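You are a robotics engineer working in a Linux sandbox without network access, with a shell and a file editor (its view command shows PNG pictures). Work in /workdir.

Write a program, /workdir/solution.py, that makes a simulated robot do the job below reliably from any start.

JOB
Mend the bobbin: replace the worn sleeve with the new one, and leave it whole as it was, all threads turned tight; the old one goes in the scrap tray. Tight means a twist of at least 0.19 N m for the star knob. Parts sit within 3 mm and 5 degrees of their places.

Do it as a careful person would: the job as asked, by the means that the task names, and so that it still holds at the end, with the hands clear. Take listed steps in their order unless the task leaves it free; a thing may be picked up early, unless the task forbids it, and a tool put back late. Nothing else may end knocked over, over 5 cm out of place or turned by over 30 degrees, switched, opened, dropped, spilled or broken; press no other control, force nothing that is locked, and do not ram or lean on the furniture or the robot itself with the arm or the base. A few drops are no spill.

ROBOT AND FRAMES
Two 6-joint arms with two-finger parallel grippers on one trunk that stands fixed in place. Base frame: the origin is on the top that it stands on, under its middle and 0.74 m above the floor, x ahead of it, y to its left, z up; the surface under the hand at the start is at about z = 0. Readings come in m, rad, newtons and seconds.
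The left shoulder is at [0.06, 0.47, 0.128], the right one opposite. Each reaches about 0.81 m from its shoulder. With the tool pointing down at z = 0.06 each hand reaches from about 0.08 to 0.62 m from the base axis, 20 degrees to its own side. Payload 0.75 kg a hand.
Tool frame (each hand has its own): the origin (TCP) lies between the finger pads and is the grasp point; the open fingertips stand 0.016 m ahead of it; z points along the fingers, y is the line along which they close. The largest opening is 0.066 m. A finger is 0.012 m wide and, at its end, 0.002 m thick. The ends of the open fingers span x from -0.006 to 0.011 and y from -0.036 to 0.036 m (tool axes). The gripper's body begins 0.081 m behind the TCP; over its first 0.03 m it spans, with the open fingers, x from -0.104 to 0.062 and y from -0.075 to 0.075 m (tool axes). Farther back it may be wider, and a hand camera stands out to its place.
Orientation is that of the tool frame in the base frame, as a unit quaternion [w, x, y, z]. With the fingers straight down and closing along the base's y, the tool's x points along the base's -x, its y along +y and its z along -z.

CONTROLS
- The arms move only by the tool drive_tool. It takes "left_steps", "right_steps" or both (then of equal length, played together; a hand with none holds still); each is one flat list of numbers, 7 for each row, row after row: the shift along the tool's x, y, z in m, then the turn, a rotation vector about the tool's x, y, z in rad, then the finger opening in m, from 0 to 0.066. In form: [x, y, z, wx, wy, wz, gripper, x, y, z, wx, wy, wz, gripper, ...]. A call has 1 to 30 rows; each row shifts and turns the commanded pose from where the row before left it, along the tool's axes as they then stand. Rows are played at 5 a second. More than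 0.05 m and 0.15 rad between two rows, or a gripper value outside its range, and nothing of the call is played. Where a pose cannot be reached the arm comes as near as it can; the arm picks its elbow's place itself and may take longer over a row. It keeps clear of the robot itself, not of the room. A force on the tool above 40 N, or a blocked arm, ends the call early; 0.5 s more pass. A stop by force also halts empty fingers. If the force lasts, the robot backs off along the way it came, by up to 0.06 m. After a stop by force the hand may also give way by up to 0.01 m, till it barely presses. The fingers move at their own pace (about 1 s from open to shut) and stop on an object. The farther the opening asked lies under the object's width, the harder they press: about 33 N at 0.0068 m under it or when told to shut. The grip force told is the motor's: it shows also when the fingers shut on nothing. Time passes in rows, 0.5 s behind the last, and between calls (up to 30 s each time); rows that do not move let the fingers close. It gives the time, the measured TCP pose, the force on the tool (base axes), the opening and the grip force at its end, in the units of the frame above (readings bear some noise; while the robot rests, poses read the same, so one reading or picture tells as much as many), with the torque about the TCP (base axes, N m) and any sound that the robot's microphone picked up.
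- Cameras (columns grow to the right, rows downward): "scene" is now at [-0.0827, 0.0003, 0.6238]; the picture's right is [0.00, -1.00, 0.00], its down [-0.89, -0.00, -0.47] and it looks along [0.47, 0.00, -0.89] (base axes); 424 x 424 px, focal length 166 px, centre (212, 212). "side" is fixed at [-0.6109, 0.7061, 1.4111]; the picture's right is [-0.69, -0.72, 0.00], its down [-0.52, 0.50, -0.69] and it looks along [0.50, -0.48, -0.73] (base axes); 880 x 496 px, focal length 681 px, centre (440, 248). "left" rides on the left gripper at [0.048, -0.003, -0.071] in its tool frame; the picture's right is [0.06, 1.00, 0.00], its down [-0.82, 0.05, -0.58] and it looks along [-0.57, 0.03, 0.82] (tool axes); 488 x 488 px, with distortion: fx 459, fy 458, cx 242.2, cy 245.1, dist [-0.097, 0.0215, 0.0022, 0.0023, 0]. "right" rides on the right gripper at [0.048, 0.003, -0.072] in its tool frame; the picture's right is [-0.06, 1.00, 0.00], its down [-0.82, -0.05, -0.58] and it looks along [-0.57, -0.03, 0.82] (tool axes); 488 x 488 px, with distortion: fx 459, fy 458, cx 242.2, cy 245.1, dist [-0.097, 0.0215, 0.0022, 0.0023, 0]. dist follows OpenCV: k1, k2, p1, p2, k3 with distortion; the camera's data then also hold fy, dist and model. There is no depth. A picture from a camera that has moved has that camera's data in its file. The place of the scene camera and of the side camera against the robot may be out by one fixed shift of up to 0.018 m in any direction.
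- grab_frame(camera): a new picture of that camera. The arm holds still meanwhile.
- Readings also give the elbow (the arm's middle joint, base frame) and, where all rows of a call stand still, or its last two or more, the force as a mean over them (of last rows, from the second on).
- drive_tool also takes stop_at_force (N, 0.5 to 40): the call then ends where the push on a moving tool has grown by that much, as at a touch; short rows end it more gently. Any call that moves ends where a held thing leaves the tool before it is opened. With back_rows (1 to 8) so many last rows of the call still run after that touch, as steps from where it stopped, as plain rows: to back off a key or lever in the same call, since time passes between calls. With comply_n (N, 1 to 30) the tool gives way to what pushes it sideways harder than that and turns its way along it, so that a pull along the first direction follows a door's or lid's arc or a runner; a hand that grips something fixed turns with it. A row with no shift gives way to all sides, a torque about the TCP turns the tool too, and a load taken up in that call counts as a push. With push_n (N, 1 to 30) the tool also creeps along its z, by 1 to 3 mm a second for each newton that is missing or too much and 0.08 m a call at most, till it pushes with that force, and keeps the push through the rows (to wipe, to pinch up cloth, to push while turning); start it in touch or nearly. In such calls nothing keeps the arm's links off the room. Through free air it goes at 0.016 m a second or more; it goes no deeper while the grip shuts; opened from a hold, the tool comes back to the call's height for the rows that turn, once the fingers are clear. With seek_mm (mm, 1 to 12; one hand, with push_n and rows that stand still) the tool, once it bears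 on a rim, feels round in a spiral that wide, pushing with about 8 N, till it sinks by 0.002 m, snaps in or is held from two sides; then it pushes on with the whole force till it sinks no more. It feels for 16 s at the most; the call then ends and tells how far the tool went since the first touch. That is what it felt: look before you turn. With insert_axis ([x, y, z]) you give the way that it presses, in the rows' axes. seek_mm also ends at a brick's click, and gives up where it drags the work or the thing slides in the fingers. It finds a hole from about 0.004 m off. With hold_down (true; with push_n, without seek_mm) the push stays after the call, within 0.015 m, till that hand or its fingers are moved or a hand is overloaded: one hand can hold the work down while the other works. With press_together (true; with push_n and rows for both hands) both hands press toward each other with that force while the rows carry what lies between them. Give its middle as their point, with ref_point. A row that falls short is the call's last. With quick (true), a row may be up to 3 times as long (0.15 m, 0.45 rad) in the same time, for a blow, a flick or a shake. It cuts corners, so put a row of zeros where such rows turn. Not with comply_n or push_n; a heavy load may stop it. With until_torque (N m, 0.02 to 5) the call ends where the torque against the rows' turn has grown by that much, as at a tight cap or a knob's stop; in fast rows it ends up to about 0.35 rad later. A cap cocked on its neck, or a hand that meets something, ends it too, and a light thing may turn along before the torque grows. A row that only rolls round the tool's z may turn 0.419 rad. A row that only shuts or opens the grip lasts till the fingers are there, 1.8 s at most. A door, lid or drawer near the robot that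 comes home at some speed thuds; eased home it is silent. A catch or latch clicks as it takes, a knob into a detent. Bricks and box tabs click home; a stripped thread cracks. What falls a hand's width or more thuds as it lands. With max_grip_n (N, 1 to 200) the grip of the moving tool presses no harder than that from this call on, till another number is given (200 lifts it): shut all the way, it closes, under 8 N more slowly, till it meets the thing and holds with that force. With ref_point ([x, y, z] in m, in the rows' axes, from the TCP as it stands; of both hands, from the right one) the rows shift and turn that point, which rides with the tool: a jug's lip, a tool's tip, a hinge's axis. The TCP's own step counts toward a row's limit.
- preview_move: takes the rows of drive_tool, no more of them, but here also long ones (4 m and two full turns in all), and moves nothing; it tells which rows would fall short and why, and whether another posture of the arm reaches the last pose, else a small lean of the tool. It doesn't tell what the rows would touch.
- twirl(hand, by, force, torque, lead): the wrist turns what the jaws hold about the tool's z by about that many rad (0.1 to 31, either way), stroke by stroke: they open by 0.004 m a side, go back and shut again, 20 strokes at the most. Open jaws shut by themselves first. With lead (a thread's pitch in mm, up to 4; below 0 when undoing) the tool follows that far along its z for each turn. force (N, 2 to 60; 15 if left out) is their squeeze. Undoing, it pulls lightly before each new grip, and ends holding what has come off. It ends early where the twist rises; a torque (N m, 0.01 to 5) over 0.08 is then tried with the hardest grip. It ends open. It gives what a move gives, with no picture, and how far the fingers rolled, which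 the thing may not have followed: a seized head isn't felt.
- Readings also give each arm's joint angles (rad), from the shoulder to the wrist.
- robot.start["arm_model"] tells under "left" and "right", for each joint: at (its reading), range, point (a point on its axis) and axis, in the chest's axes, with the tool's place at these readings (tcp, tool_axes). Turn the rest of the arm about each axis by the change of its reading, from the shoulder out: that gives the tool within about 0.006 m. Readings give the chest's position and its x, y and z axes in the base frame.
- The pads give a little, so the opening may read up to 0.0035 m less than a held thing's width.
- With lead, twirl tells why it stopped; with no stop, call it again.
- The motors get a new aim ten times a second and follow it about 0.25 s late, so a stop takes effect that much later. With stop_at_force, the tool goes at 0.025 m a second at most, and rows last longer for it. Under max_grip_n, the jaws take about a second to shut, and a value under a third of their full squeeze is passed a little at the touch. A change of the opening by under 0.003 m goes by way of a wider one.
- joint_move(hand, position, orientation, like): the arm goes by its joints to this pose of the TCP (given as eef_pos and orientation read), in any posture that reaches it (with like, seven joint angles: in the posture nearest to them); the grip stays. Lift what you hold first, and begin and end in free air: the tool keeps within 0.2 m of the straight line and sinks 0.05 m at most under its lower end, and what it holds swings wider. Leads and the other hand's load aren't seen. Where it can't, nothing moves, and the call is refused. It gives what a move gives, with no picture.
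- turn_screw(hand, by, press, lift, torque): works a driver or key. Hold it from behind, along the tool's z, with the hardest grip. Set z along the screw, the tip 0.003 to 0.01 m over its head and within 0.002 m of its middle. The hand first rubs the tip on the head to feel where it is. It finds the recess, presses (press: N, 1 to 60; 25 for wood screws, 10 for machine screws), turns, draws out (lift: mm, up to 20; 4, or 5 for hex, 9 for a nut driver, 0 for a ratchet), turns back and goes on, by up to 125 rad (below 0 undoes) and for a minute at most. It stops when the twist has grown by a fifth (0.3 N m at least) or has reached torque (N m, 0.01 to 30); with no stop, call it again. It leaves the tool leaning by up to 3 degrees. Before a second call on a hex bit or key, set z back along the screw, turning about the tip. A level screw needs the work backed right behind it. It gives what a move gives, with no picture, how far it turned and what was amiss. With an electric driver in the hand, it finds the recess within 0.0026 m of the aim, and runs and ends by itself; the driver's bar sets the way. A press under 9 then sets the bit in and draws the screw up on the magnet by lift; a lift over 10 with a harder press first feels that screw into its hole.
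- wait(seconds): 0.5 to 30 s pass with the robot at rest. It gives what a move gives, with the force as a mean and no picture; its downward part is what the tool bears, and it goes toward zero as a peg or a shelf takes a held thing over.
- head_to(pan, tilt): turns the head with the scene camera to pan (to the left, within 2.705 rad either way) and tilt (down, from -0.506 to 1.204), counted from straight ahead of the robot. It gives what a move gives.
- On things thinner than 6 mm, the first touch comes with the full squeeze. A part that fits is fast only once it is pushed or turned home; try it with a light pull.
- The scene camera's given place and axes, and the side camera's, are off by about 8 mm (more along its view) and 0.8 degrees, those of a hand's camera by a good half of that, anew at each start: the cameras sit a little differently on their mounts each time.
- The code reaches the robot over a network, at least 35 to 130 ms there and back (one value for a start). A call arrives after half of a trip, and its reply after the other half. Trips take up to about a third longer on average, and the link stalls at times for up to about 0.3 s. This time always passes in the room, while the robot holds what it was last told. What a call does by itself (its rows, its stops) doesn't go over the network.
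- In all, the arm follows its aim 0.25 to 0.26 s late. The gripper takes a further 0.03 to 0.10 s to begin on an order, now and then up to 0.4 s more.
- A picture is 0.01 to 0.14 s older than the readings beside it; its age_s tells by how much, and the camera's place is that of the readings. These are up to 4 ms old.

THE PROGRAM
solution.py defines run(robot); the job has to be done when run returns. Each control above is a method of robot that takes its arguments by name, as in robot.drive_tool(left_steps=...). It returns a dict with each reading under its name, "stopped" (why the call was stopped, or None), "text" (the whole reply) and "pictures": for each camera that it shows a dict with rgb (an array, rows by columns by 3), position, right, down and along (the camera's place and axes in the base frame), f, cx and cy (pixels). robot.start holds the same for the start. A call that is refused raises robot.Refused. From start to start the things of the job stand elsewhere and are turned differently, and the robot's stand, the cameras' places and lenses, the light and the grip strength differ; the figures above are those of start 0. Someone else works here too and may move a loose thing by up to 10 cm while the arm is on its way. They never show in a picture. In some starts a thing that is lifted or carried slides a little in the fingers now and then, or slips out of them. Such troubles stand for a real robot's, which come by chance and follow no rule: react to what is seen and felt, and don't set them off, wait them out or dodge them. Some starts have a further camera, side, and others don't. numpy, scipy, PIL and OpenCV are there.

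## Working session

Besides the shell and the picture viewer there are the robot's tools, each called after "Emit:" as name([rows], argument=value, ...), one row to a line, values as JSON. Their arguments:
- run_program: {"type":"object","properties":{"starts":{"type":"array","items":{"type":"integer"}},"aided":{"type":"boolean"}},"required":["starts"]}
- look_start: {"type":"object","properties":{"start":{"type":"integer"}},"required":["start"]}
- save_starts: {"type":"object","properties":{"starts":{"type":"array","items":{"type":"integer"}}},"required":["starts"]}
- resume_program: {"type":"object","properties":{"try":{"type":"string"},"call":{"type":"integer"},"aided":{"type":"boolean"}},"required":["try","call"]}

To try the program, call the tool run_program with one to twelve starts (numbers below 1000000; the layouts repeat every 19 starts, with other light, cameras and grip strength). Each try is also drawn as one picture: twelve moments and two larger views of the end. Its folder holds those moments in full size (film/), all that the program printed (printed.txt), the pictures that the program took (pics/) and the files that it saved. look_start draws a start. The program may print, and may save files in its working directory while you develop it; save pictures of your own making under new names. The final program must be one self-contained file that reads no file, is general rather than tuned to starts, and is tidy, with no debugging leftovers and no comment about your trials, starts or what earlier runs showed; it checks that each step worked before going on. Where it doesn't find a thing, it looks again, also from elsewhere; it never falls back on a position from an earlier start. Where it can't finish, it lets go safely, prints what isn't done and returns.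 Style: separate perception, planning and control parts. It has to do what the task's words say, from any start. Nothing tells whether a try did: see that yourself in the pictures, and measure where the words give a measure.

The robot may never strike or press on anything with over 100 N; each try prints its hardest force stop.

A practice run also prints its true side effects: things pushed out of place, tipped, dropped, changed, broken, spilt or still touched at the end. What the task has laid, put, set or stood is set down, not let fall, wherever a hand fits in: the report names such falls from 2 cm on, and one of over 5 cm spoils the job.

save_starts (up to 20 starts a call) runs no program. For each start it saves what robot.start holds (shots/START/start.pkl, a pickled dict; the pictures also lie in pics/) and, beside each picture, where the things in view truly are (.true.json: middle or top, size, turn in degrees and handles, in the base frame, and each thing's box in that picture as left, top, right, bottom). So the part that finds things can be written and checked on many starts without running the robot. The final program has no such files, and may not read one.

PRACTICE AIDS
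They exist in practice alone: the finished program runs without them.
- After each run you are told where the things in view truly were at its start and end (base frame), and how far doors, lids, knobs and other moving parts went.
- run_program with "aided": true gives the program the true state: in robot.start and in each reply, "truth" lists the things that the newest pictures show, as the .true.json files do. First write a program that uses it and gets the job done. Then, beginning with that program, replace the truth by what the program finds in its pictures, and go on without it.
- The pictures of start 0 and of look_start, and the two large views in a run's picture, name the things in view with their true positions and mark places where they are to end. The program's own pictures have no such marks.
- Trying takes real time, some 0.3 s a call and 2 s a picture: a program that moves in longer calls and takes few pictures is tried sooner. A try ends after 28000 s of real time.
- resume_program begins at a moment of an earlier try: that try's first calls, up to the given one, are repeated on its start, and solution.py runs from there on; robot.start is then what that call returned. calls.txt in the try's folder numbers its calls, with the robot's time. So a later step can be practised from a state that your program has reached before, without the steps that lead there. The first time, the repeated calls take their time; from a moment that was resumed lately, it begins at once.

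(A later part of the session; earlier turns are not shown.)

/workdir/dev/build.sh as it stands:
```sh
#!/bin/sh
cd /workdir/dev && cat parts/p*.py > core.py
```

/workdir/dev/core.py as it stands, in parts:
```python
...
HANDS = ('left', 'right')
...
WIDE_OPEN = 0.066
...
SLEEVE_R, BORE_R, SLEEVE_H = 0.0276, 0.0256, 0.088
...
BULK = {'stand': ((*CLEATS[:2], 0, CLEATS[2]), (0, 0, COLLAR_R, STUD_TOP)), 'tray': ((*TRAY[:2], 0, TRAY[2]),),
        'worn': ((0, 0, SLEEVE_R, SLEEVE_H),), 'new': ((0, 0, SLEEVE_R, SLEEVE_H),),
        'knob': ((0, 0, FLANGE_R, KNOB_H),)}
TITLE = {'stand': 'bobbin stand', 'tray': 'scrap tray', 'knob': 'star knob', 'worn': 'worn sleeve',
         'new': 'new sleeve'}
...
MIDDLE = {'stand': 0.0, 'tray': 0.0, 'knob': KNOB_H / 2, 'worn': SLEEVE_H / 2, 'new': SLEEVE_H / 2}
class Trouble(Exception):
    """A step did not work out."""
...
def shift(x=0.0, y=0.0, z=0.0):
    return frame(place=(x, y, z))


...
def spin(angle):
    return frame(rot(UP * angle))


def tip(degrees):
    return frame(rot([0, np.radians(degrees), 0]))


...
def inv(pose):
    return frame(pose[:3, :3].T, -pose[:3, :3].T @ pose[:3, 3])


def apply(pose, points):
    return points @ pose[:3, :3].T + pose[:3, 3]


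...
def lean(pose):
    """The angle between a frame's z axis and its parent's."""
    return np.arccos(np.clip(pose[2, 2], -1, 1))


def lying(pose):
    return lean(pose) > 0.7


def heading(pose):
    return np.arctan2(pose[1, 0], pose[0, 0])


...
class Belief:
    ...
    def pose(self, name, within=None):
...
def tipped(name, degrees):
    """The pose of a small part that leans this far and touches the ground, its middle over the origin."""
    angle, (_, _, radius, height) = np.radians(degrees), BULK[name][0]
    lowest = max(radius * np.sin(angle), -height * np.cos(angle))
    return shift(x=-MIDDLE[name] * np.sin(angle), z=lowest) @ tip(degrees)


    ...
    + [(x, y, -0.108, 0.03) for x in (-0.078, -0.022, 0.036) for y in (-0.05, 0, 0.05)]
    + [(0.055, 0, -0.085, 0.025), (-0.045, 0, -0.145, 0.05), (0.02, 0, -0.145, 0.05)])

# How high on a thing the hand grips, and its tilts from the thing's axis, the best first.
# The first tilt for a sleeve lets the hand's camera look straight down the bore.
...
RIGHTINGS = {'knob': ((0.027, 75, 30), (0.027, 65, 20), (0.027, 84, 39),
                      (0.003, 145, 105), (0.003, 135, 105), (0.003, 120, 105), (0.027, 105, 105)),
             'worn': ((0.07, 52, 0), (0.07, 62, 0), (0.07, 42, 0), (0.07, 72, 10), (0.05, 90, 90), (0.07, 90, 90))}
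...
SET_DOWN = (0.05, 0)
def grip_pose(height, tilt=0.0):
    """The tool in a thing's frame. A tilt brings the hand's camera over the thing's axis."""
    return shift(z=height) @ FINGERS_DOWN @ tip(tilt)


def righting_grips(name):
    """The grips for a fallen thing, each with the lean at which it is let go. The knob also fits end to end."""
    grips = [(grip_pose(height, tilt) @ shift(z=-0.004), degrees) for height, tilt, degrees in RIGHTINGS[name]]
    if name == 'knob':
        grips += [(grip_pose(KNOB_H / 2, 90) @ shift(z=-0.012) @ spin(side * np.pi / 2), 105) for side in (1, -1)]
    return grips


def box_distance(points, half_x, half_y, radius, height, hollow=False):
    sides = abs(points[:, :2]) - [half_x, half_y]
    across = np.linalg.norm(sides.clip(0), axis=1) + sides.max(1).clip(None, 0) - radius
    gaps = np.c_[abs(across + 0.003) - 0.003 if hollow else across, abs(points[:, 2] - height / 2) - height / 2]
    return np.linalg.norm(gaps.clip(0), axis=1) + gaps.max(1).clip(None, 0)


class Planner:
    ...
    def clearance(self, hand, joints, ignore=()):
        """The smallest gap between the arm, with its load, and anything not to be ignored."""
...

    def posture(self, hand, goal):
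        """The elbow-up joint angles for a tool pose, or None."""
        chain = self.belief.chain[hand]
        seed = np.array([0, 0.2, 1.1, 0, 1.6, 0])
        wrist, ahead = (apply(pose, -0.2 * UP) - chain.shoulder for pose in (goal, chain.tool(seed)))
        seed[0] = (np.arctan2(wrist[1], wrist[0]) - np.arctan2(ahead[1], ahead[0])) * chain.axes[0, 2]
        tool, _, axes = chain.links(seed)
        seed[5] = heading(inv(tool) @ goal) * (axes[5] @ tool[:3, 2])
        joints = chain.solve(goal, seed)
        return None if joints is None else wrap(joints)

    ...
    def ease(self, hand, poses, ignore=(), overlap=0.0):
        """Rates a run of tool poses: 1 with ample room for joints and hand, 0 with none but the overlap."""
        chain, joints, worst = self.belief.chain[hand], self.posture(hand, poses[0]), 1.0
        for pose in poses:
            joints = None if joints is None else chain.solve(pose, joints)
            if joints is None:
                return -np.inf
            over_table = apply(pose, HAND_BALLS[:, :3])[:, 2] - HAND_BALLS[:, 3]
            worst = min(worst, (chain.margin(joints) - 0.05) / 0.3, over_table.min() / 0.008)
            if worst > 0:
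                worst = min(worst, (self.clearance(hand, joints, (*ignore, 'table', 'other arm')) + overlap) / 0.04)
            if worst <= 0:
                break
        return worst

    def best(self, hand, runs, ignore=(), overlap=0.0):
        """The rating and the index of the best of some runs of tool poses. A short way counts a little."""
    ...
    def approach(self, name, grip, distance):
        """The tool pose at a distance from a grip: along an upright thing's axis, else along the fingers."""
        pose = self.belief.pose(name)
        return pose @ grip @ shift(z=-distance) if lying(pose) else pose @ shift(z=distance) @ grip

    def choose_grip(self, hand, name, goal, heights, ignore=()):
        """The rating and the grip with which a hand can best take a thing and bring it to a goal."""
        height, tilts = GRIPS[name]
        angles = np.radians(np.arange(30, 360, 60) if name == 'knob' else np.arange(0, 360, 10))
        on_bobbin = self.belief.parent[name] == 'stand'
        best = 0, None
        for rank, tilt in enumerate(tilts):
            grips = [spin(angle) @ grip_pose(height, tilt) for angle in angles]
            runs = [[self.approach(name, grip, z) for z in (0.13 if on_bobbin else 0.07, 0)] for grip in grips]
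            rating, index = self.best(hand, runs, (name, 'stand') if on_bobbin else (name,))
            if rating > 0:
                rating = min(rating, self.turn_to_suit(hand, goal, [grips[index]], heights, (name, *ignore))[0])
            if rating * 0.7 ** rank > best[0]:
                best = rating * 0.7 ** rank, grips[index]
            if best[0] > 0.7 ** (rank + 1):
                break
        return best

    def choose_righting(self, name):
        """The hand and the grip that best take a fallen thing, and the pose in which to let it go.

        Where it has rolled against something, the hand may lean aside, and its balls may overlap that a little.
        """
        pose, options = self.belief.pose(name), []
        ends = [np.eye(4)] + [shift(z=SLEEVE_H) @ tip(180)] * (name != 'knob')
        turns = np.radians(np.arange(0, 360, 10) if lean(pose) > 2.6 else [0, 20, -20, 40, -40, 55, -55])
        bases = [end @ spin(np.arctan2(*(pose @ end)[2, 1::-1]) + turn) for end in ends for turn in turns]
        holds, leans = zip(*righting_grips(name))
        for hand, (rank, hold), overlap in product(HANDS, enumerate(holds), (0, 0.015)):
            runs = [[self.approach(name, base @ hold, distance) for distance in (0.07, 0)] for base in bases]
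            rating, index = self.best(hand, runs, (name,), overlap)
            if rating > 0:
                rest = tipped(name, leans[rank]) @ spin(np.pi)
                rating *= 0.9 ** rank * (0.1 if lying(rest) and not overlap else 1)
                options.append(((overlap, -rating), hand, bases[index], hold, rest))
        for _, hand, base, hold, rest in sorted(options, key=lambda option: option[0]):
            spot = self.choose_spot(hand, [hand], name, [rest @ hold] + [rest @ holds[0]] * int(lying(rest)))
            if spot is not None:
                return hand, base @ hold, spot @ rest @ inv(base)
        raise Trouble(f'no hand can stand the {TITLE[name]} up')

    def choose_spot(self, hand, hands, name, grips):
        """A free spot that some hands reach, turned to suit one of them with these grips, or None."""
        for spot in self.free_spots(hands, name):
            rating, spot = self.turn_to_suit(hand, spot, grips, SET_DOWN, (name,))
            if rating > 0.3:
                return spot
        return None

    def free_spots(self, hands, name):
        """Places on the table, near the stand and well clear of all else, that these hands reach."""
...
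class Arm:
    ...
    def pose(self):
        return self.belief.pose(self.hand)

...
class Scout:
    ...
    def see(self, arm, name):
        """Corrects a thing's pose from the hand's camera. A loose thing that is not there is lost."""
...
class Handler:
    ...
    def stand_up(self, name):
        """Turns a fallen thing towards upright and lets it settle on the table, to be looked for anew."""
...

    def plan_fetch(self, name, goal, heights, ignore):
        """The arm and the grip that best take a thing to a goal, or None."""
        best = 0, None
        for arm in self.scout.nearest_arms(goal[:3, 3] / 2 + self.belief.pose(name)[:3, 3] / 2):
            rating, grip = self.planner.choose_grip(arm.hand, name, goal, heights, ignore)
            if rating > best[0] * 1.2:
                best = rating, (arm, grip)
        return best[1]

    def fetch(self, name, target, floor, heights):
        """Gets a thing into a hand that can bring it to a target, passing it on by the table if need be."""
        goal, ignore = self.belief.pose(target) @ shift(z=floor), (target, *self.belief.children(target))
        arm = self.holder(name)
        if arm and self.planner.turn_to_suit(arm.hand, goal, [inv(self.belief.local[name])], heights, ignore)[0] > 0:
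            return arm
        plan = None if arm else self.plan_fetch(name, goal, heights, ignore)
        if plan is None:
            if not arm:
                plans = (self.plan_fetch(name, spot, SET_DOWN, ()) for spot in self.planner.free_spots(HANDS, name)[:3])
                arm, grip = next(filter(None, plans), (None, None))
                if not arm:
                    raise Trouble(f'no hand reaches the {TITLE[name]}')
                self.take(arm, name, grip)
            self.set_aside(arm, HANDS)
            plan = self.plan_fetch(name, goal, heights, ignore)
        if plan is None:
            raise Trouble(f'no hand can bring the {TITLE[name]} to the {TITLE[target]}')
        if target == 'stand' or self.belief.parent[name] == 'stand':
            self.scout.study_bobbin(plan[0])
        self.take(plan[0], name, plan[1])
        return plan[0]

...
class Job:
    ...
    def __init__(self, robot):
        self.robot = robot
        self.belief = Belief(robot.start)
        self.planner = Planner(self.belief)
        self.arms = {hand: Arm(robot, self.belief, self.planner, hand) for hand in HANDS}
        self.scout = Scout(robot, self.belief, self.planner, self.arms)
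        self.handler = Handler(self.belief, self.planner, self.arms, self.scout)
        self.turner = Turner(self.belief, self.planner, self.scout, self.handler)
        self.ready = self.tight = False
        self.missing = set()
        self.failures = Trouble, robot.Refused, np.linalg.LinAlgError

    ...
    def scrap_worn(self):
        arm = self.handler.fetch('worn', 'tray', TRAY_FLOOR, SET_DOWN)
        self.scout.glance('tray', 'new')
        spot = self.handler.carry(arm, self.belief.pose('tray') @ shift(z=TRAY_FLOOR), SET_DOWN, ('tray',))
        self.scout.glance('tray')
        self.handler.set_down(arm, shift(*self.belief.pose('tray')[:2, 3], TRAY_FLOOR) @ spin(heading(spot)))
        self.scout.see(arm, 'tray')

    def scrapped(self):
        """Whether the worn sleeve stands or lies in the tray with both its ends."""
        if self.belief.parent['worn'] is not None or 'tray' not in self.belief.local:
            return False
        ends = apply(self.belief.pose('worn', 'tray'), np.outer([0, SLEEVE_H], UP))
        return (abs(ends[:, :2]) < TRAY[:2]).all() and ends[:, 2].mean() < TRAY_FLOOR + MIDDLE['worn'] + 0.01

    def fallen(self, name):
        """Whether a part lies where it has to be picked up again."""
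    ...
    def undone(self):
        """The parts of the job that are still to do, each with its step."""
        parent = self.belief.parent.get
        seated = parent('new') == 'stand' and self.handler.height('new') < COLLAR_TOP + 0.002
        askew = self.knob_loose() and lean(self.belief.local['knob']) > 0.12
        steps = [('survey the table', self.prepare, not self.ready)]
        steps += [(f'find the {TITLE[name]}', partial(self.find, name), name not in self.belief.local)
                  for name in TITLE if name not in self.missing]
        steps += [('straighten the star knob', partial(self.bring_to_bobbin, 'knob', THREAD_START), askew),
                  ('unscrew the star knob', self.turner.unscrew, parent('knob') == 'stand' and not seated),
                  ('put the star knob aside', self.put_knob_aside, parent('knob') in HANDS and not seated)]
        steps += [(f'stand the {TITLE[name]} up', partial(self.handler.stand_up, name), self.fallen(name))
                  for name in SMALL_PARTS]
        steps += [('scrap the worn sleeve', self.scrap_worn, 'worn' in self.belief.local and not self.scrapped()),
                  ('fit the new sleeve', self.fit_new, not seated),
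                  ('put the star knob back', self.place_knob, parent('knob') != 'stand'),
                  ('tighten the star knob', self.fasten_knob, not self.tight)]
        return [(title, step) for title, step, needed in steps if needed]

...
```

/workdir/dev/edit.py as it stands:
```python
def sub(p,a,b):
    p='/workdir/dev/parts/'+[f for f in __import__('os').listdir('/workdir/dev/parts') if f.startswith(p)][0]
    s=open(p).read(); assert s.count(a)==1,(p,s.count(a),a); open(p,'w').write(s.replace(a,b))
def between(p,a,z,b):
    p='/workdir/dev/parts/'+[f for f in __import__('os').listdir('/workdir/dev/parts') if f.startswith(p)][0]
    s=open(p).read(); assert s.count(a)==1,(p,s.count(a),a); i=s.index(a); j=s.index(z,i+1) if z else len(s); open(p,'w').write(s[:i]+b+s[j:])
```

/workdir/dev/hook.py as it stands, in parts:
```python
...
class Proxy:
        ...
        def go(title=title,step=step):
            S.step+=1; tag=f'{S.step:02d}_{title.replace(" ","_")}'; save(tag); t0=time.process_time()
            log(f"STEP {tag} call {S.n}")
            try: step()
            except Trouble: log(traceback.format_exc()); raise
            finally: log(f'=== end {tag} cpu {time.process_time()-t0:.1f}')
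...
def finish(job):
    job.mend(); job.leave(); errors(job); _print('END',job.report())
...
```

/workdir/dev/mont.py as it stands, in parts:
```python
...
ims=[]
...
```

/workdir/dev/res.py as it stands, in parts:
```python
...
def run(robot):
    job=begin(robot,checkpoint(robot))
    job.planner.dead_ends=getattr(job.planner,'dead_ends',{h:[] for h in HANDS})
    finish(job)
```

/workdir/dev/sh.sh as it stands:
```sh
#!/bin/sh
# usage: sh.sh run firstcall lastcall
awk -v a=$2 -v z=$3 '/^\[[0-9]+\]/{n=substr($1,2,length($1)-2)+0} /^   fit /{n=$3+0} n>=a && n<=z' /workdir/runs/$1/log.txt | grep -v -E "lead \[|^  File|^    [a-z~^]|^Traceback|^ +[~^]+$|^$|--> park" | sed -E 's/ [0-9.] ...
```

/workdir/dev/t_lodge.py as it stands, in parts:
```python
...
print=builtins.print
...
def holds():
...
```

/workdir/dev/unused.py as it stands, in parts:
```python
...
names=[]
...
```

```bash
cd /workdir; sh dev/sh.sh 059_start64 227 330 170 | grep -v "^ fit\|left rows\|joint_move\|checkpoint\|=== end\|core.Trouble" | cut -c1-250 | sed -n 1,75p
```

```text
[230] t=482.4 right rows 3 sum [0. 0. 0.] roll 0.00 g 0.066 {'max_grip_n': 25} -> [0.1246, -0.1973, 0.1953] j7 1.922 F [0.5, 1.9, -0.2] T [0.13, -0.08, 0.02] op 0.066 0.0
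STEP 07_find_the_star_knob call 231
--> find knob
--> fell_back knob
<-- fell_back = False
--> travel [ 0.26 -0.47 0.328]
[232] t=489.9 right rows 30 sum [-167.8 -30.4 -94.7] roll -0.43 g 0.066 -> [0.2592, -0.326, 0.2688] j7 0.836 F [-0.2, 0.8, -4.9] T [0.07, -0.19, -0.05] op 0.066 0.0 
[233] t=495.8 right rows 26 sum [ -21.6 -120.7 -69.2] roll -0.32 g 0.066 -> [0.2624, -0.457, 0.3306] j7 -0.016 F [-1.0, 1.3, -4.7] T [0.06, -0.21, 0.0] op 0.066 0.0 
 LEAFLET ([0.507, -0.398], np.float64(-83.1)) -> ([0.49, -0.404], np.float64(-83.8)) | true ([0.482, -0.392, 0.133], -84.0)
--> inspect knob 
--> travel [ 0.117 -0.307 0.19 ]
[235] t=502.9 right rows 30 sum [ 49.9 208.2 194.6] roll -0.62 g 0.066 -> [0.1096, -0.2958, 0.1865] j7 0.309 F [2.9, 0.3, 2.7] T [-0.2, 0.03, 0.08] op 0.066 0.0 
[236] t=503.9 right rows 2 sum [0. 0. 0.] roll 0.00 g 0.066 -> [0.1095, -0.2959, 0.1863] j7 0.309 F [2.6, 0.9, 3.0] T [-0.2, -0.02, 0.07] op 0.066 0.0 
--> identify knob [ 0.117 -0.307 0. ]
 knob: [ 0.0769 -0.3518 0.0209] tilt 103.50 yaw -96 | true [0.079, -0.349, 0.023] tilt 105 yaw 26.0
<-- identify = True
<-- inspect = True
<-- find = True
STEP 08_stand_the_star_knob_up call 237
--> stand_up knob
[238] t=515.8 right rows 3 sum [0. 0. 0.] roll 0.00 g 0.0489 {'max_grip_n': 25} -> [0.1088, -0.296, 0.1854] j7 0.309 F [1.1, 0.5, 3.2] T [-0.19, 0.05, 0.05] op 0.0489 0.0
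--> take right knob [-0.009 0.008 0.016]
--> travel [ 0.021 -0.336 0.086]
[239] t=522.3 right rows 30 sum [-14.4 70.6 109.8] roll -1.77 g 0.0489 -> [0.0239, -0.3355, 0.0976] j7 -0.51 F [-0.5, 1.7, 3.9] T [-0.18, -0.03, -0.09] op 0.0489 0.1 
 >> right hand out of reach, approached as far as the arm can: row 29 (row 29: the arm would meet the robot's body; short by 0.003 m and 0.07 rad)
!!! Could not stand the star knob up this time: the right hand was stopped: it can go no farther
--> recover 
[242] t=525.8 right rows 3 sum [0. 0. 0.] roll 0.00 g 0.066 {'max_grip_n': 25} -> [0.0242, -0.3359, 0.0971] j7 -0.513 F [-1.0, 2.5, 1.0] T [-0.06, 0.04, -0.01] op 0.0657 
[243] t=528.8 right rows 12 sum [ 54.1 15.4 -83.7] roll -0.02 g 0.066 -> [0.026, -0.3367, 0.1929] j7 -0.599 F [0.4, -0.4, -4.7] T [0.15, 0.16, 0.02] op 0.0657 0.0 
STEP 09_stand_the_star_knob_up call 244
--> stand_up knob
[245] t=532.4 right rows 3 sum [0. 0. 0.] roll 0.00 g 0.0489 {'max_grip_n': 25} -> [0.0249, -0.3377, 0.1943] j7 -0.597 F [-0.2, 0.2, -2.5] T [0.0, -0.1, 0.0] op 0.049 0.1
--> take right knob [-0.009 0.008 0.016]
--> travel [ 0.021 -0.336 0.086]
[246] t=536.9 right rows 22 sum [-78.7 -18.8 90.1] roll -0.52 g 0.0489 -> [0.01, -0.3447, 0.0993] j7 -0.796 F [-0.4, 1.3, 5.2] T [-0.1, -0.22, -0.01] op 0.049 0.1 
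 >> right hand out of reach, approached as far as the arm can: row 18 (row 18: the arm would meet the robot's body; short by 0.005 m and 0.0 rad)
!!! Could not stand the star knob up this time: the right hand was stopped: it can go no farther
--> recover 
[249] t=540.4 right rows 3 sum [0. 0. 0.] roll 0.00 g 0.066 {'max_grip_n': 25} -> [0.0104, -0.345, 0.0985] j7 -0.796 F [0.5, -0.4, 2.2] T [-0.01, -0.11, 0.07] op 0.0656 0
[250] t=543.4 right rows 12 sum [ 55.9 23. -77.4] roll -0.02 g 0.066 -> [0.0108, -0.3435, 0.1924] j7 -0.925 F [-0.4, -1.1, -5.2] T [0.08, 0.22, 0.04] op 0.0656 0.0 
STEP 10_stand_the_star_knob_up call 251
--> stand_up knob
[252] t=547.1 right rows 3 sum [0. 0. 0.] roll 0.00 g 0.0489 {'max_grip_n': 25} -> [0.01, -0.3428, 0.193] j7 -0.922 F [3.0, -1.3, -2.7] T [0.09, 0.1, 0.05] op 0.0486 0.2 
--> take right knob [-0.011 0.004 0.016]
--> travel [ 0.047 -0.333 0.1 ]
[253] t=552.5 right rows 23 sum [ -6.8 -31. 103.5] roll 0.02 g 0.0489 -> [0.0337, -0.3345, 0.1007] j7 -1.162 F [-1.3, 1.0, 3.9] T [-0.26, -0.04, -0.08] op 0.0486 0.1 
 >> right hand out of reach, approached as far as the arm can: row 21 (row 21: the arm would meet the robot's body; short by 0.006 m and 0.0 rad)
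!!! Could not stand the star knob up this time: the right hand was stopped: it can go no farther
--> recover 
[256] t=556.0 right rows 3 sum [0. 0. 0.] roll 0.00 g 0.066 {'max_grip_n': 25} -> [0.0342, -0.3346, 0.0994] j7 -1.162 F [-1.4, 2.1, 1.4] T [-0.18, -0.02, -0.06] op 0.0659
[257] t=559.2 right rows 12 sum [ 26.4 21.8 -93.2] roll -0.02 g 0.066 -> [0.035, -0.335, 0.1944] j7 -1.243 F [0.8, -0.2, -5.3] T [0.14, 0.18, 0.04] op 0.0659 0.0 
STEP 11_stand_the_star_knob_up call 258
--> stand_up knob
[259] t=562.9 right rows 3 sum [0. 0. 0.] roll 0.00 g 0.0489 {'max_grip_n': 25} -> [0.0343, -0.3335, 0.1953] j7 -1.246 F [1.0, -1.4, -1.7] T [0.03, 0.11, 0.01] op 0.0488 
--> take right knob [-0.012 0. 0.016]
--> travel [ 0.077 -0.331 0.105]
[260] t=568.8 right rows 23 sum [ 31.9 -25.6 96.5] roll 0.03 g 0.0489 -> [0.0648, -0.3237, 0.101] j7 -1.688 F [0.6, 1.4, 3.3] T [-0.22, -0.01, 0.04] op 0.0488 0.1 
 knob: [ 0.0761 -0.35 0.0221] tilt 103.96 yaw -89 | true [0.079, -0.349, 0.023] tilt 105 yaw 26.0
[262] t=571.0 right rows 5 sum [-1.4 2. 26.3] roll 0.01 g 0.0489 -> [0.0633, -0.3296, 0.0879] j7 -1.669 F [0.2, 1.7, 3.4] T [-0.18, 0.11, -0.04] op 0.0488 0.1 
 >> right hand out of reach, approached as far as the arm can: row 2 (row 2: the arm would meet the robot's body; short by 0.003 m and 0.0 rad)
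!!! Could not stand the star knob up this time: the right hand was stopped: it can go no farther
--> recover 
[265] t=574.5 right rows 3 sum [0. 0. 0.] roll 0.00 g 0.066 {'max_grip_n': 25} -> [0.063, -0.3291, 0.0866] j7 -1.662 F [0.3, 6.3, -0.4] T [-0.18, 0.07, -0.04] op 0.065 0.
[266] t=577.9 right rows 14 sum [ -6.6 22.3 -113.6] roll -0.03 g 0.066 -> [0.0604, -0.3289, 0.1971] j7 -1.66 F [1.3, 0.7, -4.6] T [0.24, -0.06, -0.04] op 0.0657 0.1 
STEP 12_stand_the_star_knob_up call 267
--> stand_up knob
[268] t=581.7 right rows 3 sum [0. 0. 0.] roll 0.00 g 0.0489 {'max_grip_n': 25} -> [0.0606, -0.3318, 0.2004] j7 -1.67 F [0.4, 2.0, -2.5] T [0.06, 0.09, 0.02] op 0.0487 0.
--> take right knob [-0.011 -0.004 0.016]
--> travel [ 0.106 -0.33 0.101]
[269] t=588.4 right rows 30 sum [-10.2 -46.5 72.7] roll 2.52 g 0.0489 -> [0.091, -0.3177, 0.1207] j7 0.428 F [-0.1, 1.3, 4.2] T [-0.18, 0.0, 0.09] op 0.0487 0.1 
[270] t=591.3 right rows 11 sum [-13.6 -2.9 15.7] roll 0.66 g 0.0489 -> [0.0988, -0.3198, 0.1009] j7 0.976 F [0.3, 0.7, 2.7] T [-0.21, 0.08, 0.08] op 0.0487 0.1 
 knob: [ 0.0756 -0.3511 0.0221] tilt 104.31 yaw -89 | true [0.079, -0.349, 0.023] tilt 105 yaw 26.0
[272] t=594.3 right rows 6 sum [ 0.2 -1.9 30.2] roll -0.00 g 0.0489 -> [0.0885, -0.327, 0.0752] j7 0.979 F [1.5, 1.0, 4.1] T [-0.17, 0.09, 0.11] op 0.0487 0.1 
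 knob: [ 0.0757 -0.3509 0.0221] tilt 104.38 yaw -88 | true [0.079, -0.349, 0.023] tilt 105 yaw 26.0
[274] t=596.9 right rows 4 sum [-0.2 -0.3 10.4] roll -0.01 g 0.0489 -> [0.0851, -0.3276, 0.0653] j7 0.977 F [0.7, 0.3, 4.3] T [-0.19, 0.07, 0.08] op 0.0487 0.0 
```

```bash
cd /workdir; sh dev/sh.sh 059_start70 246 272 170 | grep -v "^ fit\|joint_move\|checkpoint\|=== end\|core.Trouble" | cut -c1-200 | sed -n 1,60p; ls runs/059_start70/fit | grep jpg | awk -F_ '$1>=250 && $1<=301{a[$1]=$0} END{for(k in a) print a[k]}' | sort | tr '\n' ' '
```

```text
STEP 07_find_the_star_knob call 246
--> find knob
--> fell_back knob
<-- fell_back = False
--> travel [0.26 0.47 0.328]
[247] t=530.0 left rows 30 sum [-167.9 358.1 -112.7] roll -0.01 g 0.066 -> [0.3027, 0.4159, 0.3171] j7 0.291 F [5.3, -1.7, 3.2] T [0.01, -0.26, 0.01] op 0.0662 0.0 
[248] t=532.6 left rows 10 sum [ 33.2 61. -12.2] roll -0.00 g 0.066 -> [0.2652, 0.4756, 0.3298] j7 0.059 F [4.3, 0.0, 4.0] T [0.01, -0.22, 0.0] op 0.0662 0.1 
 LEAFLET ([0.349, -0.353], np.float64(-85.5)) -> ([0.34, -0.349], np.float64(-84.8)) | true ([0.337, -0.335, 0.133], -84.0)
--> inspect knob 
--> travel [0.127 0.209 0.19 ]
[250] t=539.6 left rows 30 sum [ 3. -307.8 149. ] roll 0.65 g 0.066 -> [0.1534, 0.2119, 0.1897] j7 0.497 F [-0.4, 1.0, 3.0] T [0.2, 0.02, -0.06] op 0.0662 0.1 
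[251] t=541.3 left rows 6 sum [ 7.1 -21.2 13.7] roll 0.04 g 0.066 -> [0.1313, 0.2028, 0.1791] j7 0.52 F [0.6, -0.9, 3.1] T [0.26, 0.05, -0.08] op 0.0662 0.0 
--> identify knob [0.129 0.218 0. ]
 knob: [0.1323 0.225 0.0258] tilt 105.29 yaw 90 | true [0.138, 0.228, 0.027] tilt 106 yaw -14.0
<-- identify = True
<-- inspect = True
<-- find = True
STEP 08_stand_the_star_knob_up call 252
--> stand_up knob
--> take right knob [-0.004 -0. 0.028]
--> travel [0.26 0.47 0.328]
[253] t=558.2 left rows 30 sum [ -5.2 310.4 -154.2] roll -0.64 g 0.066 -> [0.2733, 0.4547, 0.3206] j7 0.103 F [1.3, -0.7, -4.7] T [-0.1, -0.21, -0.03] op 0.0662 0.1 
[254] t=559.9 left rows 6 sum [ 6.3 19.8 -8.2] roll -0.05 g 0.066 -> [0.2666, 0.4733, 0.329] j7 0.07 F [0.6, 0.2, -4.1] T [-0.05, -0.19, 0.01] op 0.0662 0.1 
--> travel [0.12 0.176 0.091]
[255] t=567.0 right rows 30 sum [-131.9 183.2 50.1] roll -0.69 g 0.066 -> [0.3005, -0.2306, 0.3032] j7 0.11 F [-2.9, -4.1, -3.9] T [-0.13, 0.25, 0.02] op 0.0661 0.2 
[256] t=573.6 right rows 30 sum [-166.5 346.9 262.5] roll -0.56 g 0.066 -> [0.1247, 0.1746, 0.1226] j7 0.188 F [-1.5, -14.9, -2.5] T [0.23, -0.01, 0.05] op 0.0661 0.1 
[257] t=575.3 right rows 6 sum [27.7 1.2 45.6] roll -0.00 g 0.066 -> [0.1258, 0.176, 0.0726] j7 0.209 F [-0.5, 1.4, 4.1] T [-0.26, -0.08, -0.01] op 0.0661 0.1 
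 knob: [0.1327 0.2255 0.0259] tilt 105.41 yaw 87 | true [0.138, 0.228, 0.027] tilt 106 yaw -14.0
[259] t=577.9 right rows 4 sum [-10.4 2.6 14.5] roll 0.01 g 0.066 -> [0.1288, 0.1904, 0.0608] j7 0.223 F [-0.3, -6.4, 2.6] T [-0.22, 0.09, -0.02] op 0.0661 0.0 
 knob: [0.1328 0.2256 0.0259] tilt 105.44 yaw 86 | true [0.138, 0.228, 0.027] tilt 106 yaw -14.0
[261] t=580.2 right rows 3 sum [ 1.2 -1.1 8.9] roll 0.00 g 0.066 -> [0.1309, 0.1937, 0.0528] j7 0.237 F [-1.1, -14.5, 0.2] T [0.21, 0.08, 0.05] op 0.0661 0.0 
[262] t=581.4 right rows 3 sum [-5.5 -2.1 -6.9] roll 0.01 g 0.066 -> [0.1304, 0.1949, 0.0518] j7 0.237 F [0.8, 10.4, 0.9] T [-0.22, -0.06, -0.03] op 0.0661 0.0 
[263] t=583.1 right rows 6 sum [ 4.6 0. 42.1] roll -0.00 g 0.066 -> [0.1343, 0.2119, 0.0229] j7 0.225 F [-1.6, -17.2, -0.3] T [0.26, -0.06, -0.01] op 0.0661 0.1 
[264] t=584.3 right rows 3 sum [ 0.2 -2. 1. ] roll -0.00 g 0.066 -> [0.1352, 0.2119, 0.0223] j7 0.225 F [-1.9, -17.2, 1.0] T [0.23, -0.1, 0.05] op 0.066 0.0 
 knob: [0.1289 0.2202 0.026 ] tilt 105.12 yaw 90 | true [0.138, 0.228, 0.027] tilt 106 yaw -14.0
[266] t=588.6 right rows 3 sum [0. 0. 0.] roll 0.00 g 0.0 {'max_grip_n': 25} -> [0.1355, 0.211, 0.0161] j7 0.225 F [-0.9, 1.0, -0.1] T [0.03, -0.05, -0.04] op 0.0025 23.1
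!!! Could not stand the star knob up this time: the grip on the star knob failed
--> recover 
[267] t=589.8 left rows 3 sum [0. 0. 0.] roll 0.00 g 0.066 {'max_grip_n': 25} -> [0.2658, 0.4741, 0.3323] j7 0.07 F [0.4, -0.1, 0.3] T [-0.04, -0.02, -0.02] op 0.0662 0.0
[269] t=592.5 right rows 3 sum [0. 0. 0.] roll 0.00 g 0.066 {'max_grip_n': 25} -> [0.1363, 0.2108, 0.0169] j7 0.222 F [-0.7, -10.0, -0.3] T [0.22, -0.07, 0.05] op 0.066 0
STEP 09_stand_the_star_knob_up call 270
--> stand_up knob
--> take right knob [-0.004 -0. 0.028]
--> travel [0.119 0.171 0.091]
[271] t=598.0 right rows 16 sum [ -3.5 -1.5 -89.4] roll -0.05 g 0.066 -> [0.1271, 0.168, 0.0832] j7 0.143 F [0.9, 9.4, -2.6] T [0.24, 0.06, 0.04] op 0.066 0.1 
 knob: [0.1289 0.2202 0.026 ] tilt 105.12 yaw 90 | true [0.168, 0.233, 0.027] tilt 106 yaw -95.0
 NOT SEEN
!!! Could not stand the star knob up this time: the star knob is not where it was
--> recover 
252_217_knob.jpg 258_219_knob.jpg 260_221_knob.jpg 265_223_knob.jpg 272_225_knob.jpg 284_253_knob.jpg 289_281_knob.jpg 291_309_knob.jpg 294_365_knob.jpg 296_421_knob.jpg 298_449_knob.jpg 301_506_knob.jpg 
```

```bash
cd /workdir; d=runs/059_start70/fit; python3 dev/mont.py pics/m.png 3 0.6 $d/252_217_knob.jpg $d/258_219_knob.jpg $d/260_221_knob.jpg $d/265_223_knob.jpg $d/272_225_knob.jpg $d/301_506_knob.jpg
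```

```text
(no output)
```

View /workdir/pics/m.png

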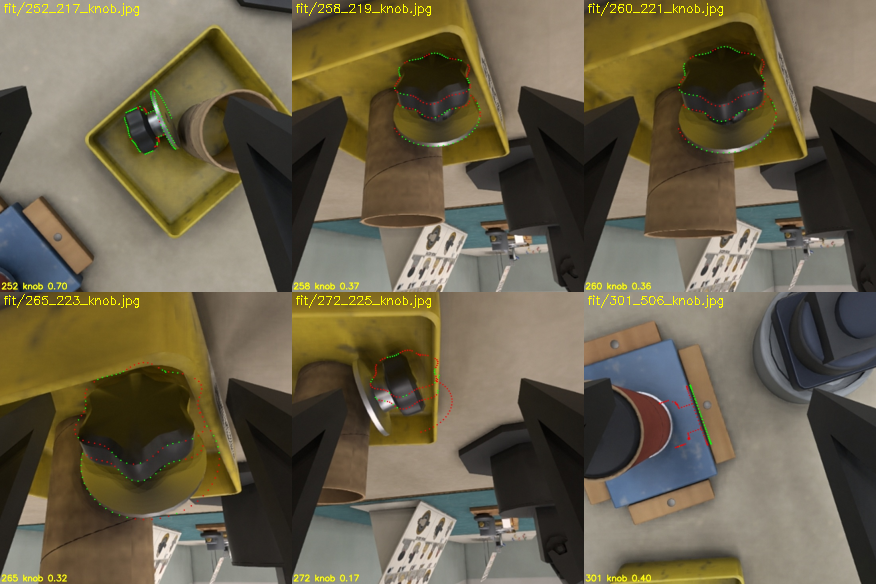

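```bash
cd /workdir; sh dev/sh.sh 059_start70 276 302 170 | grep -v "^ fit\|joint_move\|checkpoint\|=== end\|core.Trouble\|^\[" | cut -c1-150 | sed -n 1,50p; echo; sh dev/sh.sh 059_start64 274 330 250 | grep -A1 "take right\|out of reach" | grep -v "^--$" | grep -v "^!!!" | cut -c1-170;  sh dev/sh.sh 059_start64 274 330 250 | grep -B1 "out of reach" | grep "^\[" | cut -c1-130; cat dev/body2.py | head -50
```

```text
STEP 10_find_the_star_knob call 277
--> find knob
--> fell_back knob
<-- fell_back = False
--> travel [ 0.26 -0.47 0.328]
 LEAFLET ([0.34, -0.349], np.float64(-84.8)) -> ([0.339, -0.35], np.float64(-85.5)) | true ([0.337, -0.335, 0.133], -84.0)
--> inspect knob 
--> travel [ 0.108 -0.24 0.19 ]
--> identify knob [ 0.108 -0.24 0. ]
<-- identify = False
<-- inspect = False
--> inspect knob 
--> travel [ 0.26 -0.47 0.328]
--> travel [0.132 0.235 0.19 ]
--> identify knob [0.132 0.235 0. ]
<-- identify = False
<-- inspect = False
--> inspect knob 
--> travel [0.1 0.19 0.19]
--> identify knob [0.1 0.19 0. ]
<-- identify = False
<-- inspect = False
--> inspect knob 
--> travel [0.1 0.35 0.19]
--> identify knob [0.194 0.318 0. ]
<-- identify = False
--> identify knob [0.1 0.35 0. ]
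<-- identify = False
<-- inspect = False
--> inspect knob 
--> travel [0.26 0.19 0.19]
--> identify knob [0.262 0.233 0. ]
<-- identify = False
--> identify knob [0.26 0.19 0. ]
<-- identify = False
<-- inspect = False
--> inspect knob 
--> travel [0.26 0.35 0.19]
--> identify knob [0.26 0.35 0. ]
<-- identify = False
<-- inspect = False
--> inspect knob 
--> travel [0.1 0.03 0.19]
--> identify knob [0.16 0.138 0. ]
<-- identify = False
--> identify knob [0.1 0.03 0. ]
 knob: [0.1261 0.0226 0.0291] tilt 86.70 yaw 51 | true [0.168, 0.233, 0.027] tilt 106 yaw -95.0
<-- identify = True
<-- inspect = True
<-- find = True

 >> right hand out of reach, approached as far as the arm can: row 2 (row 2: the arm would meet the robot's body; short by 0.009 m and 0.0 rad)
core.Trouble: the right hand was stopped: it can go no farther
--> take right knob [-0.009 -0.008 0.016]
--> travel [ 0.131 -0.333 0.087]
 >> right hand out of reach, approached as far as the arm can: row 2 (row 2: the arm would meet the robot's body; short by 0.004 m and 0.0 rad)
core.Trouble: the right hand was stopped: it can go no farther
--> take right knob [-0.012 -0. 0.016]
--> travel [ 0.075 -0.329 0.106]
 >> right hand out of reach, approached as far as the arm can: row 3 (row 3: the arm would meet the robot's body; short by 0.004 m and 0.0 rad)
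core.Trouble: the right hand was stopped: it can go no farther
--> take right knob [-0.011 -0.004 0.016]
--> travel [ 0.105 -0.329 0.101]
 >> right hand out of reach, approached as far as the arm can: row 2 (row 2: the arm would meet the robot's body; short by 0.009 m and 0.0 rad)
core.Trouble: the right hand was stopped: it can go no farther
--> take right knob [-0.011 0.004 0.016]
--> travel [ 0.045 -0.33 0.101]
 >> right hand out of reach, approached as far as the arm can: row 24 (row 24: the arm would meet the robot's body; short by 0.002 m and 0.07 rad)
core.Trouble: the right hand was stopped: it can go no farther
[276] t=599.1 right rows 6 sum [-2. -1.5 39.1] roll 0.01 g 0.0489 -> [0.0829, -0.3311, 0.0595] j7 0.981 F [1.0, 0.6, 4.6] T [-0.15
[289] t=623.3 right rows 6 sum [-0.3 -2.3 34.6] roll 0.00 g 0.0489 -> [0.0944, -0.3324, 0.0464] j7 0.668 F [1.8, 1.8, 3.7] T [-0.1
[299] t=645.1 right rows 5 sum [-2.7 0.2 31.8] roll 0.00 g 0.0489 -> [0.0642, -0.3276, 0.0797] j7 1.463 F [-0.8, 0.9, 3.7] T [-0.2
[315] t=678.1 right rows 6 sum [ 0.3 2.2 41.1] roll 0.01 g 0.0489 -> [0.0822, -0.3311, 0.0593] j7 -2.155 F [1.7, 0.8, 3.7] T [-0.2
[323] t=701.6 right rows 28 sum [10.2 23.8 38.8] roll 1.47 g 0.0489 -> [0.0329, -0.3297, 0.0988] j7 1.876 F [-0.4, 1.1, 3.6] T [-0
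import sys,re,pickle; sys.path.insert(0,'/workdir/dev')
from core import *
def preview(robot,job,hand,poses,width=0.066):
    arm=job.arms[hand]; ch=arm.chain; pl=job.planner
    j=pl.posture(hand,poses[0]); path=pl.route(hand,j); path=path[::len(path)//17+1]+[j]
    path+=pl.line(hand,poses[1],j,0.008) or []
    T=[ch.tool(arm.command)]+[ch.tool(q) for q in path]; rows=[]
    for a,b in zip(T,T[1:]):
        s=inv(a)@b; rows+=[*map(float,s[:3,3]),*map(float,rotvec(s[:3,:3])),width]
    r=robot.preview_move(**{hand+'_steps':rows}); m=re.search(r'\(row (\d+):',r['text'])
    return None if not m else T[int(m[1])-1]
def run(robot):
    job=Job(robot); job.prepare(); rng=np.random.default_rng(int(abs(robot.start['right_eef_pos'][0])*1e4)); b=job.belief; pl=job.planner
    for h in HANDS: b.error[h]=np.zeros(6)
    for n in ('knob','worn','new'): b.forget(n)
    res=[]
    while len(res)<70:
        name=rng.choice(['knob','new']); lie=rng.random()<0.4; trunk=rng.random()<0.65
        if trunk: r=rng.uniform(0.082,0.125); a=rng.uniform(-1.5,1.5); c=np.zeros(3)
        else: s=rng.choice([-1,1]); r=rng.uniform(0.135,0.19); a=-s*rng.uniform(0.2,1.5); c=b.chain['left' if s>0 else 'right'].shoulder*[1,1,0]
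        p=c+r*np.array([np.cos(a),np.sin(a),0])
        pose=shift(*p)@spin(rng.uniform(0,6.28))@tipped(name,(105 if name=='knob' else 90)*lie)
        b.place(name,pose,doubt(1e-3,1e-3,1,1))
        ends=apply(pose,np.outer([0.2,1,1.8],UP*MIDDLE[name]))
        if pl.room_distance(ends,(name,)).min()<0.03 or pl.floor(p)>0: b.forget(name); continue
        pl.dead_ends={h:[] for h in HANDS}; out='limit'
        for k in range(8):
            try:
                if lie: hand,grip,_=pl.choose_righting(name)
                else:
                    plan=job.handler.plan_fetch(name,b.pose('stand'),(STUD_TOP+0.03,THREAD_START if name=='knob' else COLLAR_TOP),('stand',))
                    if plan is None: plan=next(filter(None,(job.handler.plan_fetch(name,spot,SET_DOWN,()) for spot in pl.free_spots(HANDS,name)[:3])),None)
                    if plan is None: raise Trouble('no grip')
                    hand,grip=plan[0].hand,plan[1]
                end=preview(robot,job,hand,[pl.approach(name,grip,0.075),pl.approach(name,grip,-0.002)])
            except Trouble as e: out='none:'+str(e)[:14]; break
            if end is None: out='ok'; break
            pl.dead_ends[hand].append(end)
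        res.append((bool(trunk),bool(lie),str(name),round(r*1e3),k,out)); b.forget(name)
    for key in sorted({x[:3] for x in res}): print('trunk,lie,name',key,' '.join(f'{x[3]}:{x[4]}{"" if x[5]=="ok" else "X" if "way" not in x[5] and "hand" not in x[5][5:] or "no hand" in x[5] else "W"}' for x in sorted(res) if x[:3]==key))
```

```bash
cd /workdir; export OMP_NUM_THREADS=1 OPENBLAS_NUM_THREADS=1; python3 - <<'E'
import sys; sys.path.insert(0,'dev')
from edit import *
sub('p4','''# How high on a thing the hand grips''','''FINGER_GAP = np.linspace((0, -WIDE_OPEN / 2, 0.016), (0, WIDE_OPEN / 2, 0.016), 14)

# The balls are larger than the hand. Where a thing rests against another, they may overlap that by so much.
OVERLAPS = (0, 0.008, 0.015)

# How high on a thing the hand grips''')
sub('p4','''(0.02, 0, -0.145, 0.05)])

FINGER_GAP''','''(0.02, 0, -0.145, 0.05)])
FINGER_GAP''')
between('p4','def righting_grips(name):','def box_distance(','''def righting_grips(name):
    """The grips for a fallen thing, each with the lean at which it is let go.

    The last take it with the very fingertips, which fit beside other things; the knob from end to end.
    """
    grips = [(grip_pose(height, tilt) @ shift(z=-0.004), degrees) for height, tilt, degrees in RIGHTINGS[name]]
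    rolls = np.radians((90, -90) if name == 'knob' else (0,))
    return grips + [(grip_pose(MIDDLE[name], 90) @ shift(z=-0.012) @ spin(roll), grips[-1][1]) for roll in rolls]


''')
sub('p4','''    def posture(self, hand, goal):''','''    def straddles(self, tool, ignore):
        """Whether the tray's thin wall would come between the fingertips."""
        if 'tray' in ignore or 'tray' not in self.belief.local:
            return False
        points = apply(inv(self.belief.pose('tray')) @ tool, FINGER_GAP)
        return box_distance(points, *BULK['tray'][0], hollow=True).min() < 0

    def posture(self, hand, goal):''')
sub('p4','''            if joints is None:
                return -np.inf
''','''            if joints is None or self.straddles(pose, ignore):
                return -np.inf
''')
sub('p4',"def choose_grip(self, hand, name, goal, heights, ignore=()):","def choose_grip(self, hand, name, goal, heights, ignore, overlap):")
sub('p4',"rating, index = self.best(hand, runs, (name, 'stand') if on_bobbin else (name,))","rating, index = self.best(hand, runs, (name, 'stand') if on_bobbin else (name,), overlap)")
between('p4','    def choose_righting(self, name):','    def choose_spot(','''    def choose_righting(self, name):
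        """The hand and the grip that best take a fallen thing, and the pose in which to let it go.

        The hand may lean aside, round the thing's axis, to keep off what the thing has rolled against.
        """
        pose, (holds, leans) = self.belief.pose(name), zip(*righting_grips(name))
        ends = [np.eye(4)] + [shift(z=SLEEVE_H) @ tip(180)] * (name != 'knob')
        turns = np.radians(np.arange(0, 360, 10) if lean(pose) > 2.6 else np.arange(-60, 61, 15))
        bases = [end @ spin(np.arctan2(*(pose @ end)[2, 1::-1]) + turn) for end in ends for turn in turns]
        for overlap in OVERLAPS:
            options = []
            for hand, (rank, hold) in product(HANDS, enumerate(holds)):
                runs = [[self.approach(name, base @ hold, distance) for distance in (0.07, 0)] for base in bases]
                rating, index = self.best(hand, runs, (name,), overlap)
                if rating > 0:
                    rest = tipped(name, leans[rank]) @ spin(np.pi)
                    rating *= 0.9 ** rank * (0.1 if lying(rest) and not overlap else 1)
                    options.append((rating, hand, bases[index], hold, rest))
            for _, hand, base, hold, rest in sorted(options, key=lambda option: -option[0]):
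                spot = self.choose_spot(hand, [hand], name, [rest @ hold] + [rest @ holds[0]] * int(lying(rest)))
                if spot is not None:
                    return hand, base @ hold, spot @ rest @ inv(base)
        raise Trouble(f'no hand can stand the {TITLE[name]} up')

''')
sub('p6',"def plan_fetch(self, name, goal, heights, ignore):","def plan_fetch(self, name, goal, heights, ignore=(), overlap=0.0):")
sub('p6',"self.planner.choose_grip(arm.hand, name, goal, heights, ignore)","self.planner.choose_grip(arm.hand, name, goal, heights, ignore, overlap)")
sub('p6','''                plans = (self.plan_fetch(name, spot, SET_DOWN, ()) for spot in self.planner.free_spots(HANDS, name)[:3])
''','''                plans = (self.plan_fetch(name, spot, SET_DOWN, overlap=overlap)
                         for overlap, spot in product(OVERLAPS, self.planner.free_spots(HANDS, name)[:3]))
''')
sub('p6',"self.ready = self.tight = False","self.ready = self.worn_set_down = self.tight = False")
sub('p6','''spin(heading(spot)))
        self.scout.see(arm, 'tray')
''','''spin(heading(spot)))
        self.worn_set_down = True
        self.scout.see(arm, 'tray')

    def retrieve_worn(self):
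        """A worn sleeve that fell into the tray is taken up again, to be stood in it."""
        if lying(self.belief.pose('worn')):
            self.handler.stand_up('worn')
        else:
            self.scrap_worn()
''')
sub('p6','''                  ('tighten the star knob', self.fasten_knob, not self.tight)]
''','''                  ('tighten the star knob', self.fasten_knob, not self.tight),
                  ('stand the worn sleeve in the tray', self.retrieve_worn, self.scrapped() and not self.worn_set_down)]
''')
E
bash dev/build.sh; awk 'length>120' dev/core.py; python3 dev/unused.py; cat > dev/t_rg.py <<'E'
import sys,builtins,time,glob; sys.path.insert(0,'/workdir/dev')
from t_lodge import *
np.set_printoptions(precision=3,suppress=True,linewidth=200)
def load(f): return pickle.load(open(sorted(glob.glob(f))[0],'rb'))[0]
for f,name in (('runs/058_start135/ck_02_stand*','knob'),('runs/059_start70/ck_08_stand*','knob'),('runs/059_start64/ck_08_stand*','knob'),('runs/059_start66/ck_*fit_the_new*','worn')):
    job=load(f); b,p=job.belief,job.planner; t=time.time()
    try:
        hand,grip,spot=p.choose_righting(name); T=b.pose(name)@grip
        print(f,hand,round(time.time()-t,1),'grip at',grip[:3,3],'tool z',T[:3,2],'close',grip[:3,1],'spot',spot[:3,3],round(np.degrees(lean(spot))),'gap',min(p.clearance(hand,p.posture(hand,p.approach(name,grip,z)),(name,'table','other arm')) for z in (0.07,0)))
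    except Trouble as e: print(f,e,time.time()-t)
    if name=='worn': print(b.pose('worn','tray'))
job=load('runs/059_start71/ck_09*'); p=job.planner
for ov in OVERLAPS:
    r=job.handler.plan_fetch('knob',p.free_spots(HANDS,'knob')[0],SET_DOWN,overlap=ov); print(ov,r and (r[0].hand,r[1][:3,2]))
E
python3 dev/t_rg.py
```

```text
runs/058_start135/ck_02_stand* no hand can stand the star knob up 1.6819894313812256
runs/059_start70/ck_08_stand* left 2.0 grip at [-0.01  -0.007  0.016] tool z [ 0.541  0.098 -0.835] close [-0. -0. -1.] spot [0.348 0.211 0.026] 105 gap -0.010329406851474793
runs/059_start64/ck_08_stand* right 1.5 grip at [-0.01   0.006  0.016] tool z [ 0.502 -0.198 -0.842] close [-0. -0. -1.] spot [ 0.304 -0.087  0.026] 105 gap -0.005917313892168761
runs/059_start66/ck_*fit_the_new* right 1.1 grip at [-0.004 -0.     0.016] tool z [-0.063  0.473 -0.879] close [-0.001  1.    -0.   ] spot [ 0.315 -0.042  0.088] 180 gap 0.007011746925009537
[[ 0.    -0.997 -0.076  0.   ]
 [ 0.009 -0.076  0.997 -0.021]
 [-1.    -0.001  0.008  0.03 ]
 [ 0.     0.     0.     1.   ]]
0 None
0.008 ('right', array([ 0.,  0., -1.]))
0.015 ('right', array([ 0.,  0., -1.]))
```

```bash
cd /workdir; export OMP_NUM_THREADS=1 OPENBLAS_NUM_THREADS=1; python3 - <<'E'
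import sys; sys.path.insert(0,'dev')
from edit import *
sub('p4',"np.arange(-60, 61, 15))","np.arange(-60, 61, 10))")
E
bash dev/build.sh; python3 dev/t_rg.py 2>&1 | head -4; python3 - <<'E'
import re
s=open('/workdir/dev/res.py').read()
if 'worn_set_down' not in s:
    s=s.replace("    finish(job)","    job.worn_set_down=getattr(job,'worn_set_down',any('set_down' in l and 'left' in l or 'set_down' in l for l in [] ) or ('worn' in job.belief.local and job.scrapped() and not lying(job.belief.pose('worn'))))\n    finish(job)")
    open('/workdir/dev/res.py','w').write(s)
E
cp dev/res.py solution.py; for r in 70:08_stand 71:09_put 66:06 ; do s=${r%%:*}; k=${r##*:}; grep "=== checkpoint $k" runs/059_start$s/log.txt; done; grep STEP runs/059_start66/log.txt; grep -n "^252 \|^253 " runs/059_start70/calls.txt; grep "^218 " runs/059_start71/calls.txt
```

```text
runs/058_start135/ck_02_stand* right 3.0 grip at [-0.004 -0.011  0.016] tool z [ 0.498 -0.425 -0.756] close [ 0. -0. -1.] spot [ 0.424 -0.018  0.026] 105 gap -0.014134126668565904
runs/059_start70/ck_08_stand* left 2.8 grip at [-0.011 -0.005  0.016] tool z [ 0.393  0.156 -0.906] close [-0. -0. -1.] spot [0.348 0.211 0.026] 105 gap -0.00822087921645907
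runs/059_start64/ck_08_stand* right 2.1 grip at [-0.01   0.006  0.016] tool z [ 0.502 -0.198 -0.842] close [-0. -0. -1.] spot [ 0.304 -0.087  0.026] 105 gap -0.005917313892168761
runs/059_start66/ck_*fit_the_new* right 1.5 grip at [-0.004 -0.     0.016] tool z [-0.063  0.473 -0.879] close [-0.001  1.    -0.   ] spot [ 0.315 -0.042  0.088] 180 gap 0.007011746925009537
=== checkpoint 08_stand_the_star_knob_up at call 252 t=541.3
=== checkpoint 09_put_the_star_knob_back at call 218 t=475.4
=== checkpoint 06_fit_the_new_sleeve at call 142 t=331.0
STEP 01_survey_the_table call 0
STEP 02_unscrew_the_star_knob call 15
STEP 03_put_the_star_knob_aside call 87
STEP 04_scrap_the_worn_sleeve call 97
STEP 05_find_the_worn_sleeve call 136
STEP 06_fit_the_new_sleeve call 142
STEP 07_put_the_star_knob_back call 200
STEP 08_tighten_the_star_knob call 236
252:252 541.4 s grab_frame
253:253 558.2 s drive_tool
218 475.4 s grab_frame
```

Emit:
resume_program(try="059_start70", call=252, aided=true)

```text
start 70: the program ran to its end; ended at 940 s after 201 calls; force stops 0; side effects: none; picture: runs/060_start70/film.png
truly, at the start (base frame, m): new sleeve middle [0.109, -0.222, 0.044], turned 58.0 degrees; star knob middle [0.165, 0.02, 0.135], turned -90.0 degrees; worn sleeve middle [0.165, 0.02, 0.074], turned -90.0 degrees; drum scrap top [0.165, 0.25, 0.004], turned -87.0 degrees; leaflet middle [0.337, -0.335, 0.133], turned -84.0 degrees; bobbin stand middle [0.165, 0.02, 0.067], turned -90.0 degrees; scrap tray middle [0.165, 0.25, 0.018], turned -87.0 degrees
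truly, at the end (base frame, m): new sleeve middle [0.164, 0.02, 0.074], turned -54.0 degrees; star knob middle [0.164, 0.02, 0.135], turned -119.0 degrees; worn sleeve middle [0.172, 0.272, 0.048], turned -125.0 degrees; drum scrap top [0.149, 0.249, 0.004], turned -96.0 degrees; leaflet middle [0.337, -0.335, 0.133], turned -84.0 degrees; scrap tray middle [0.149, 0.249, 0.018], turned -96.0 degrees
resuming (np.float64(0.016037943273201113), '/workdir/runs/059_start70/ck_08_stand_the_star_knob_up.pkl')
[call 266 t=567.6] Could not stand the star knob up this time: the left hand does not get where it should
[call 453 t=940.0] END The bobbin is mended.
```

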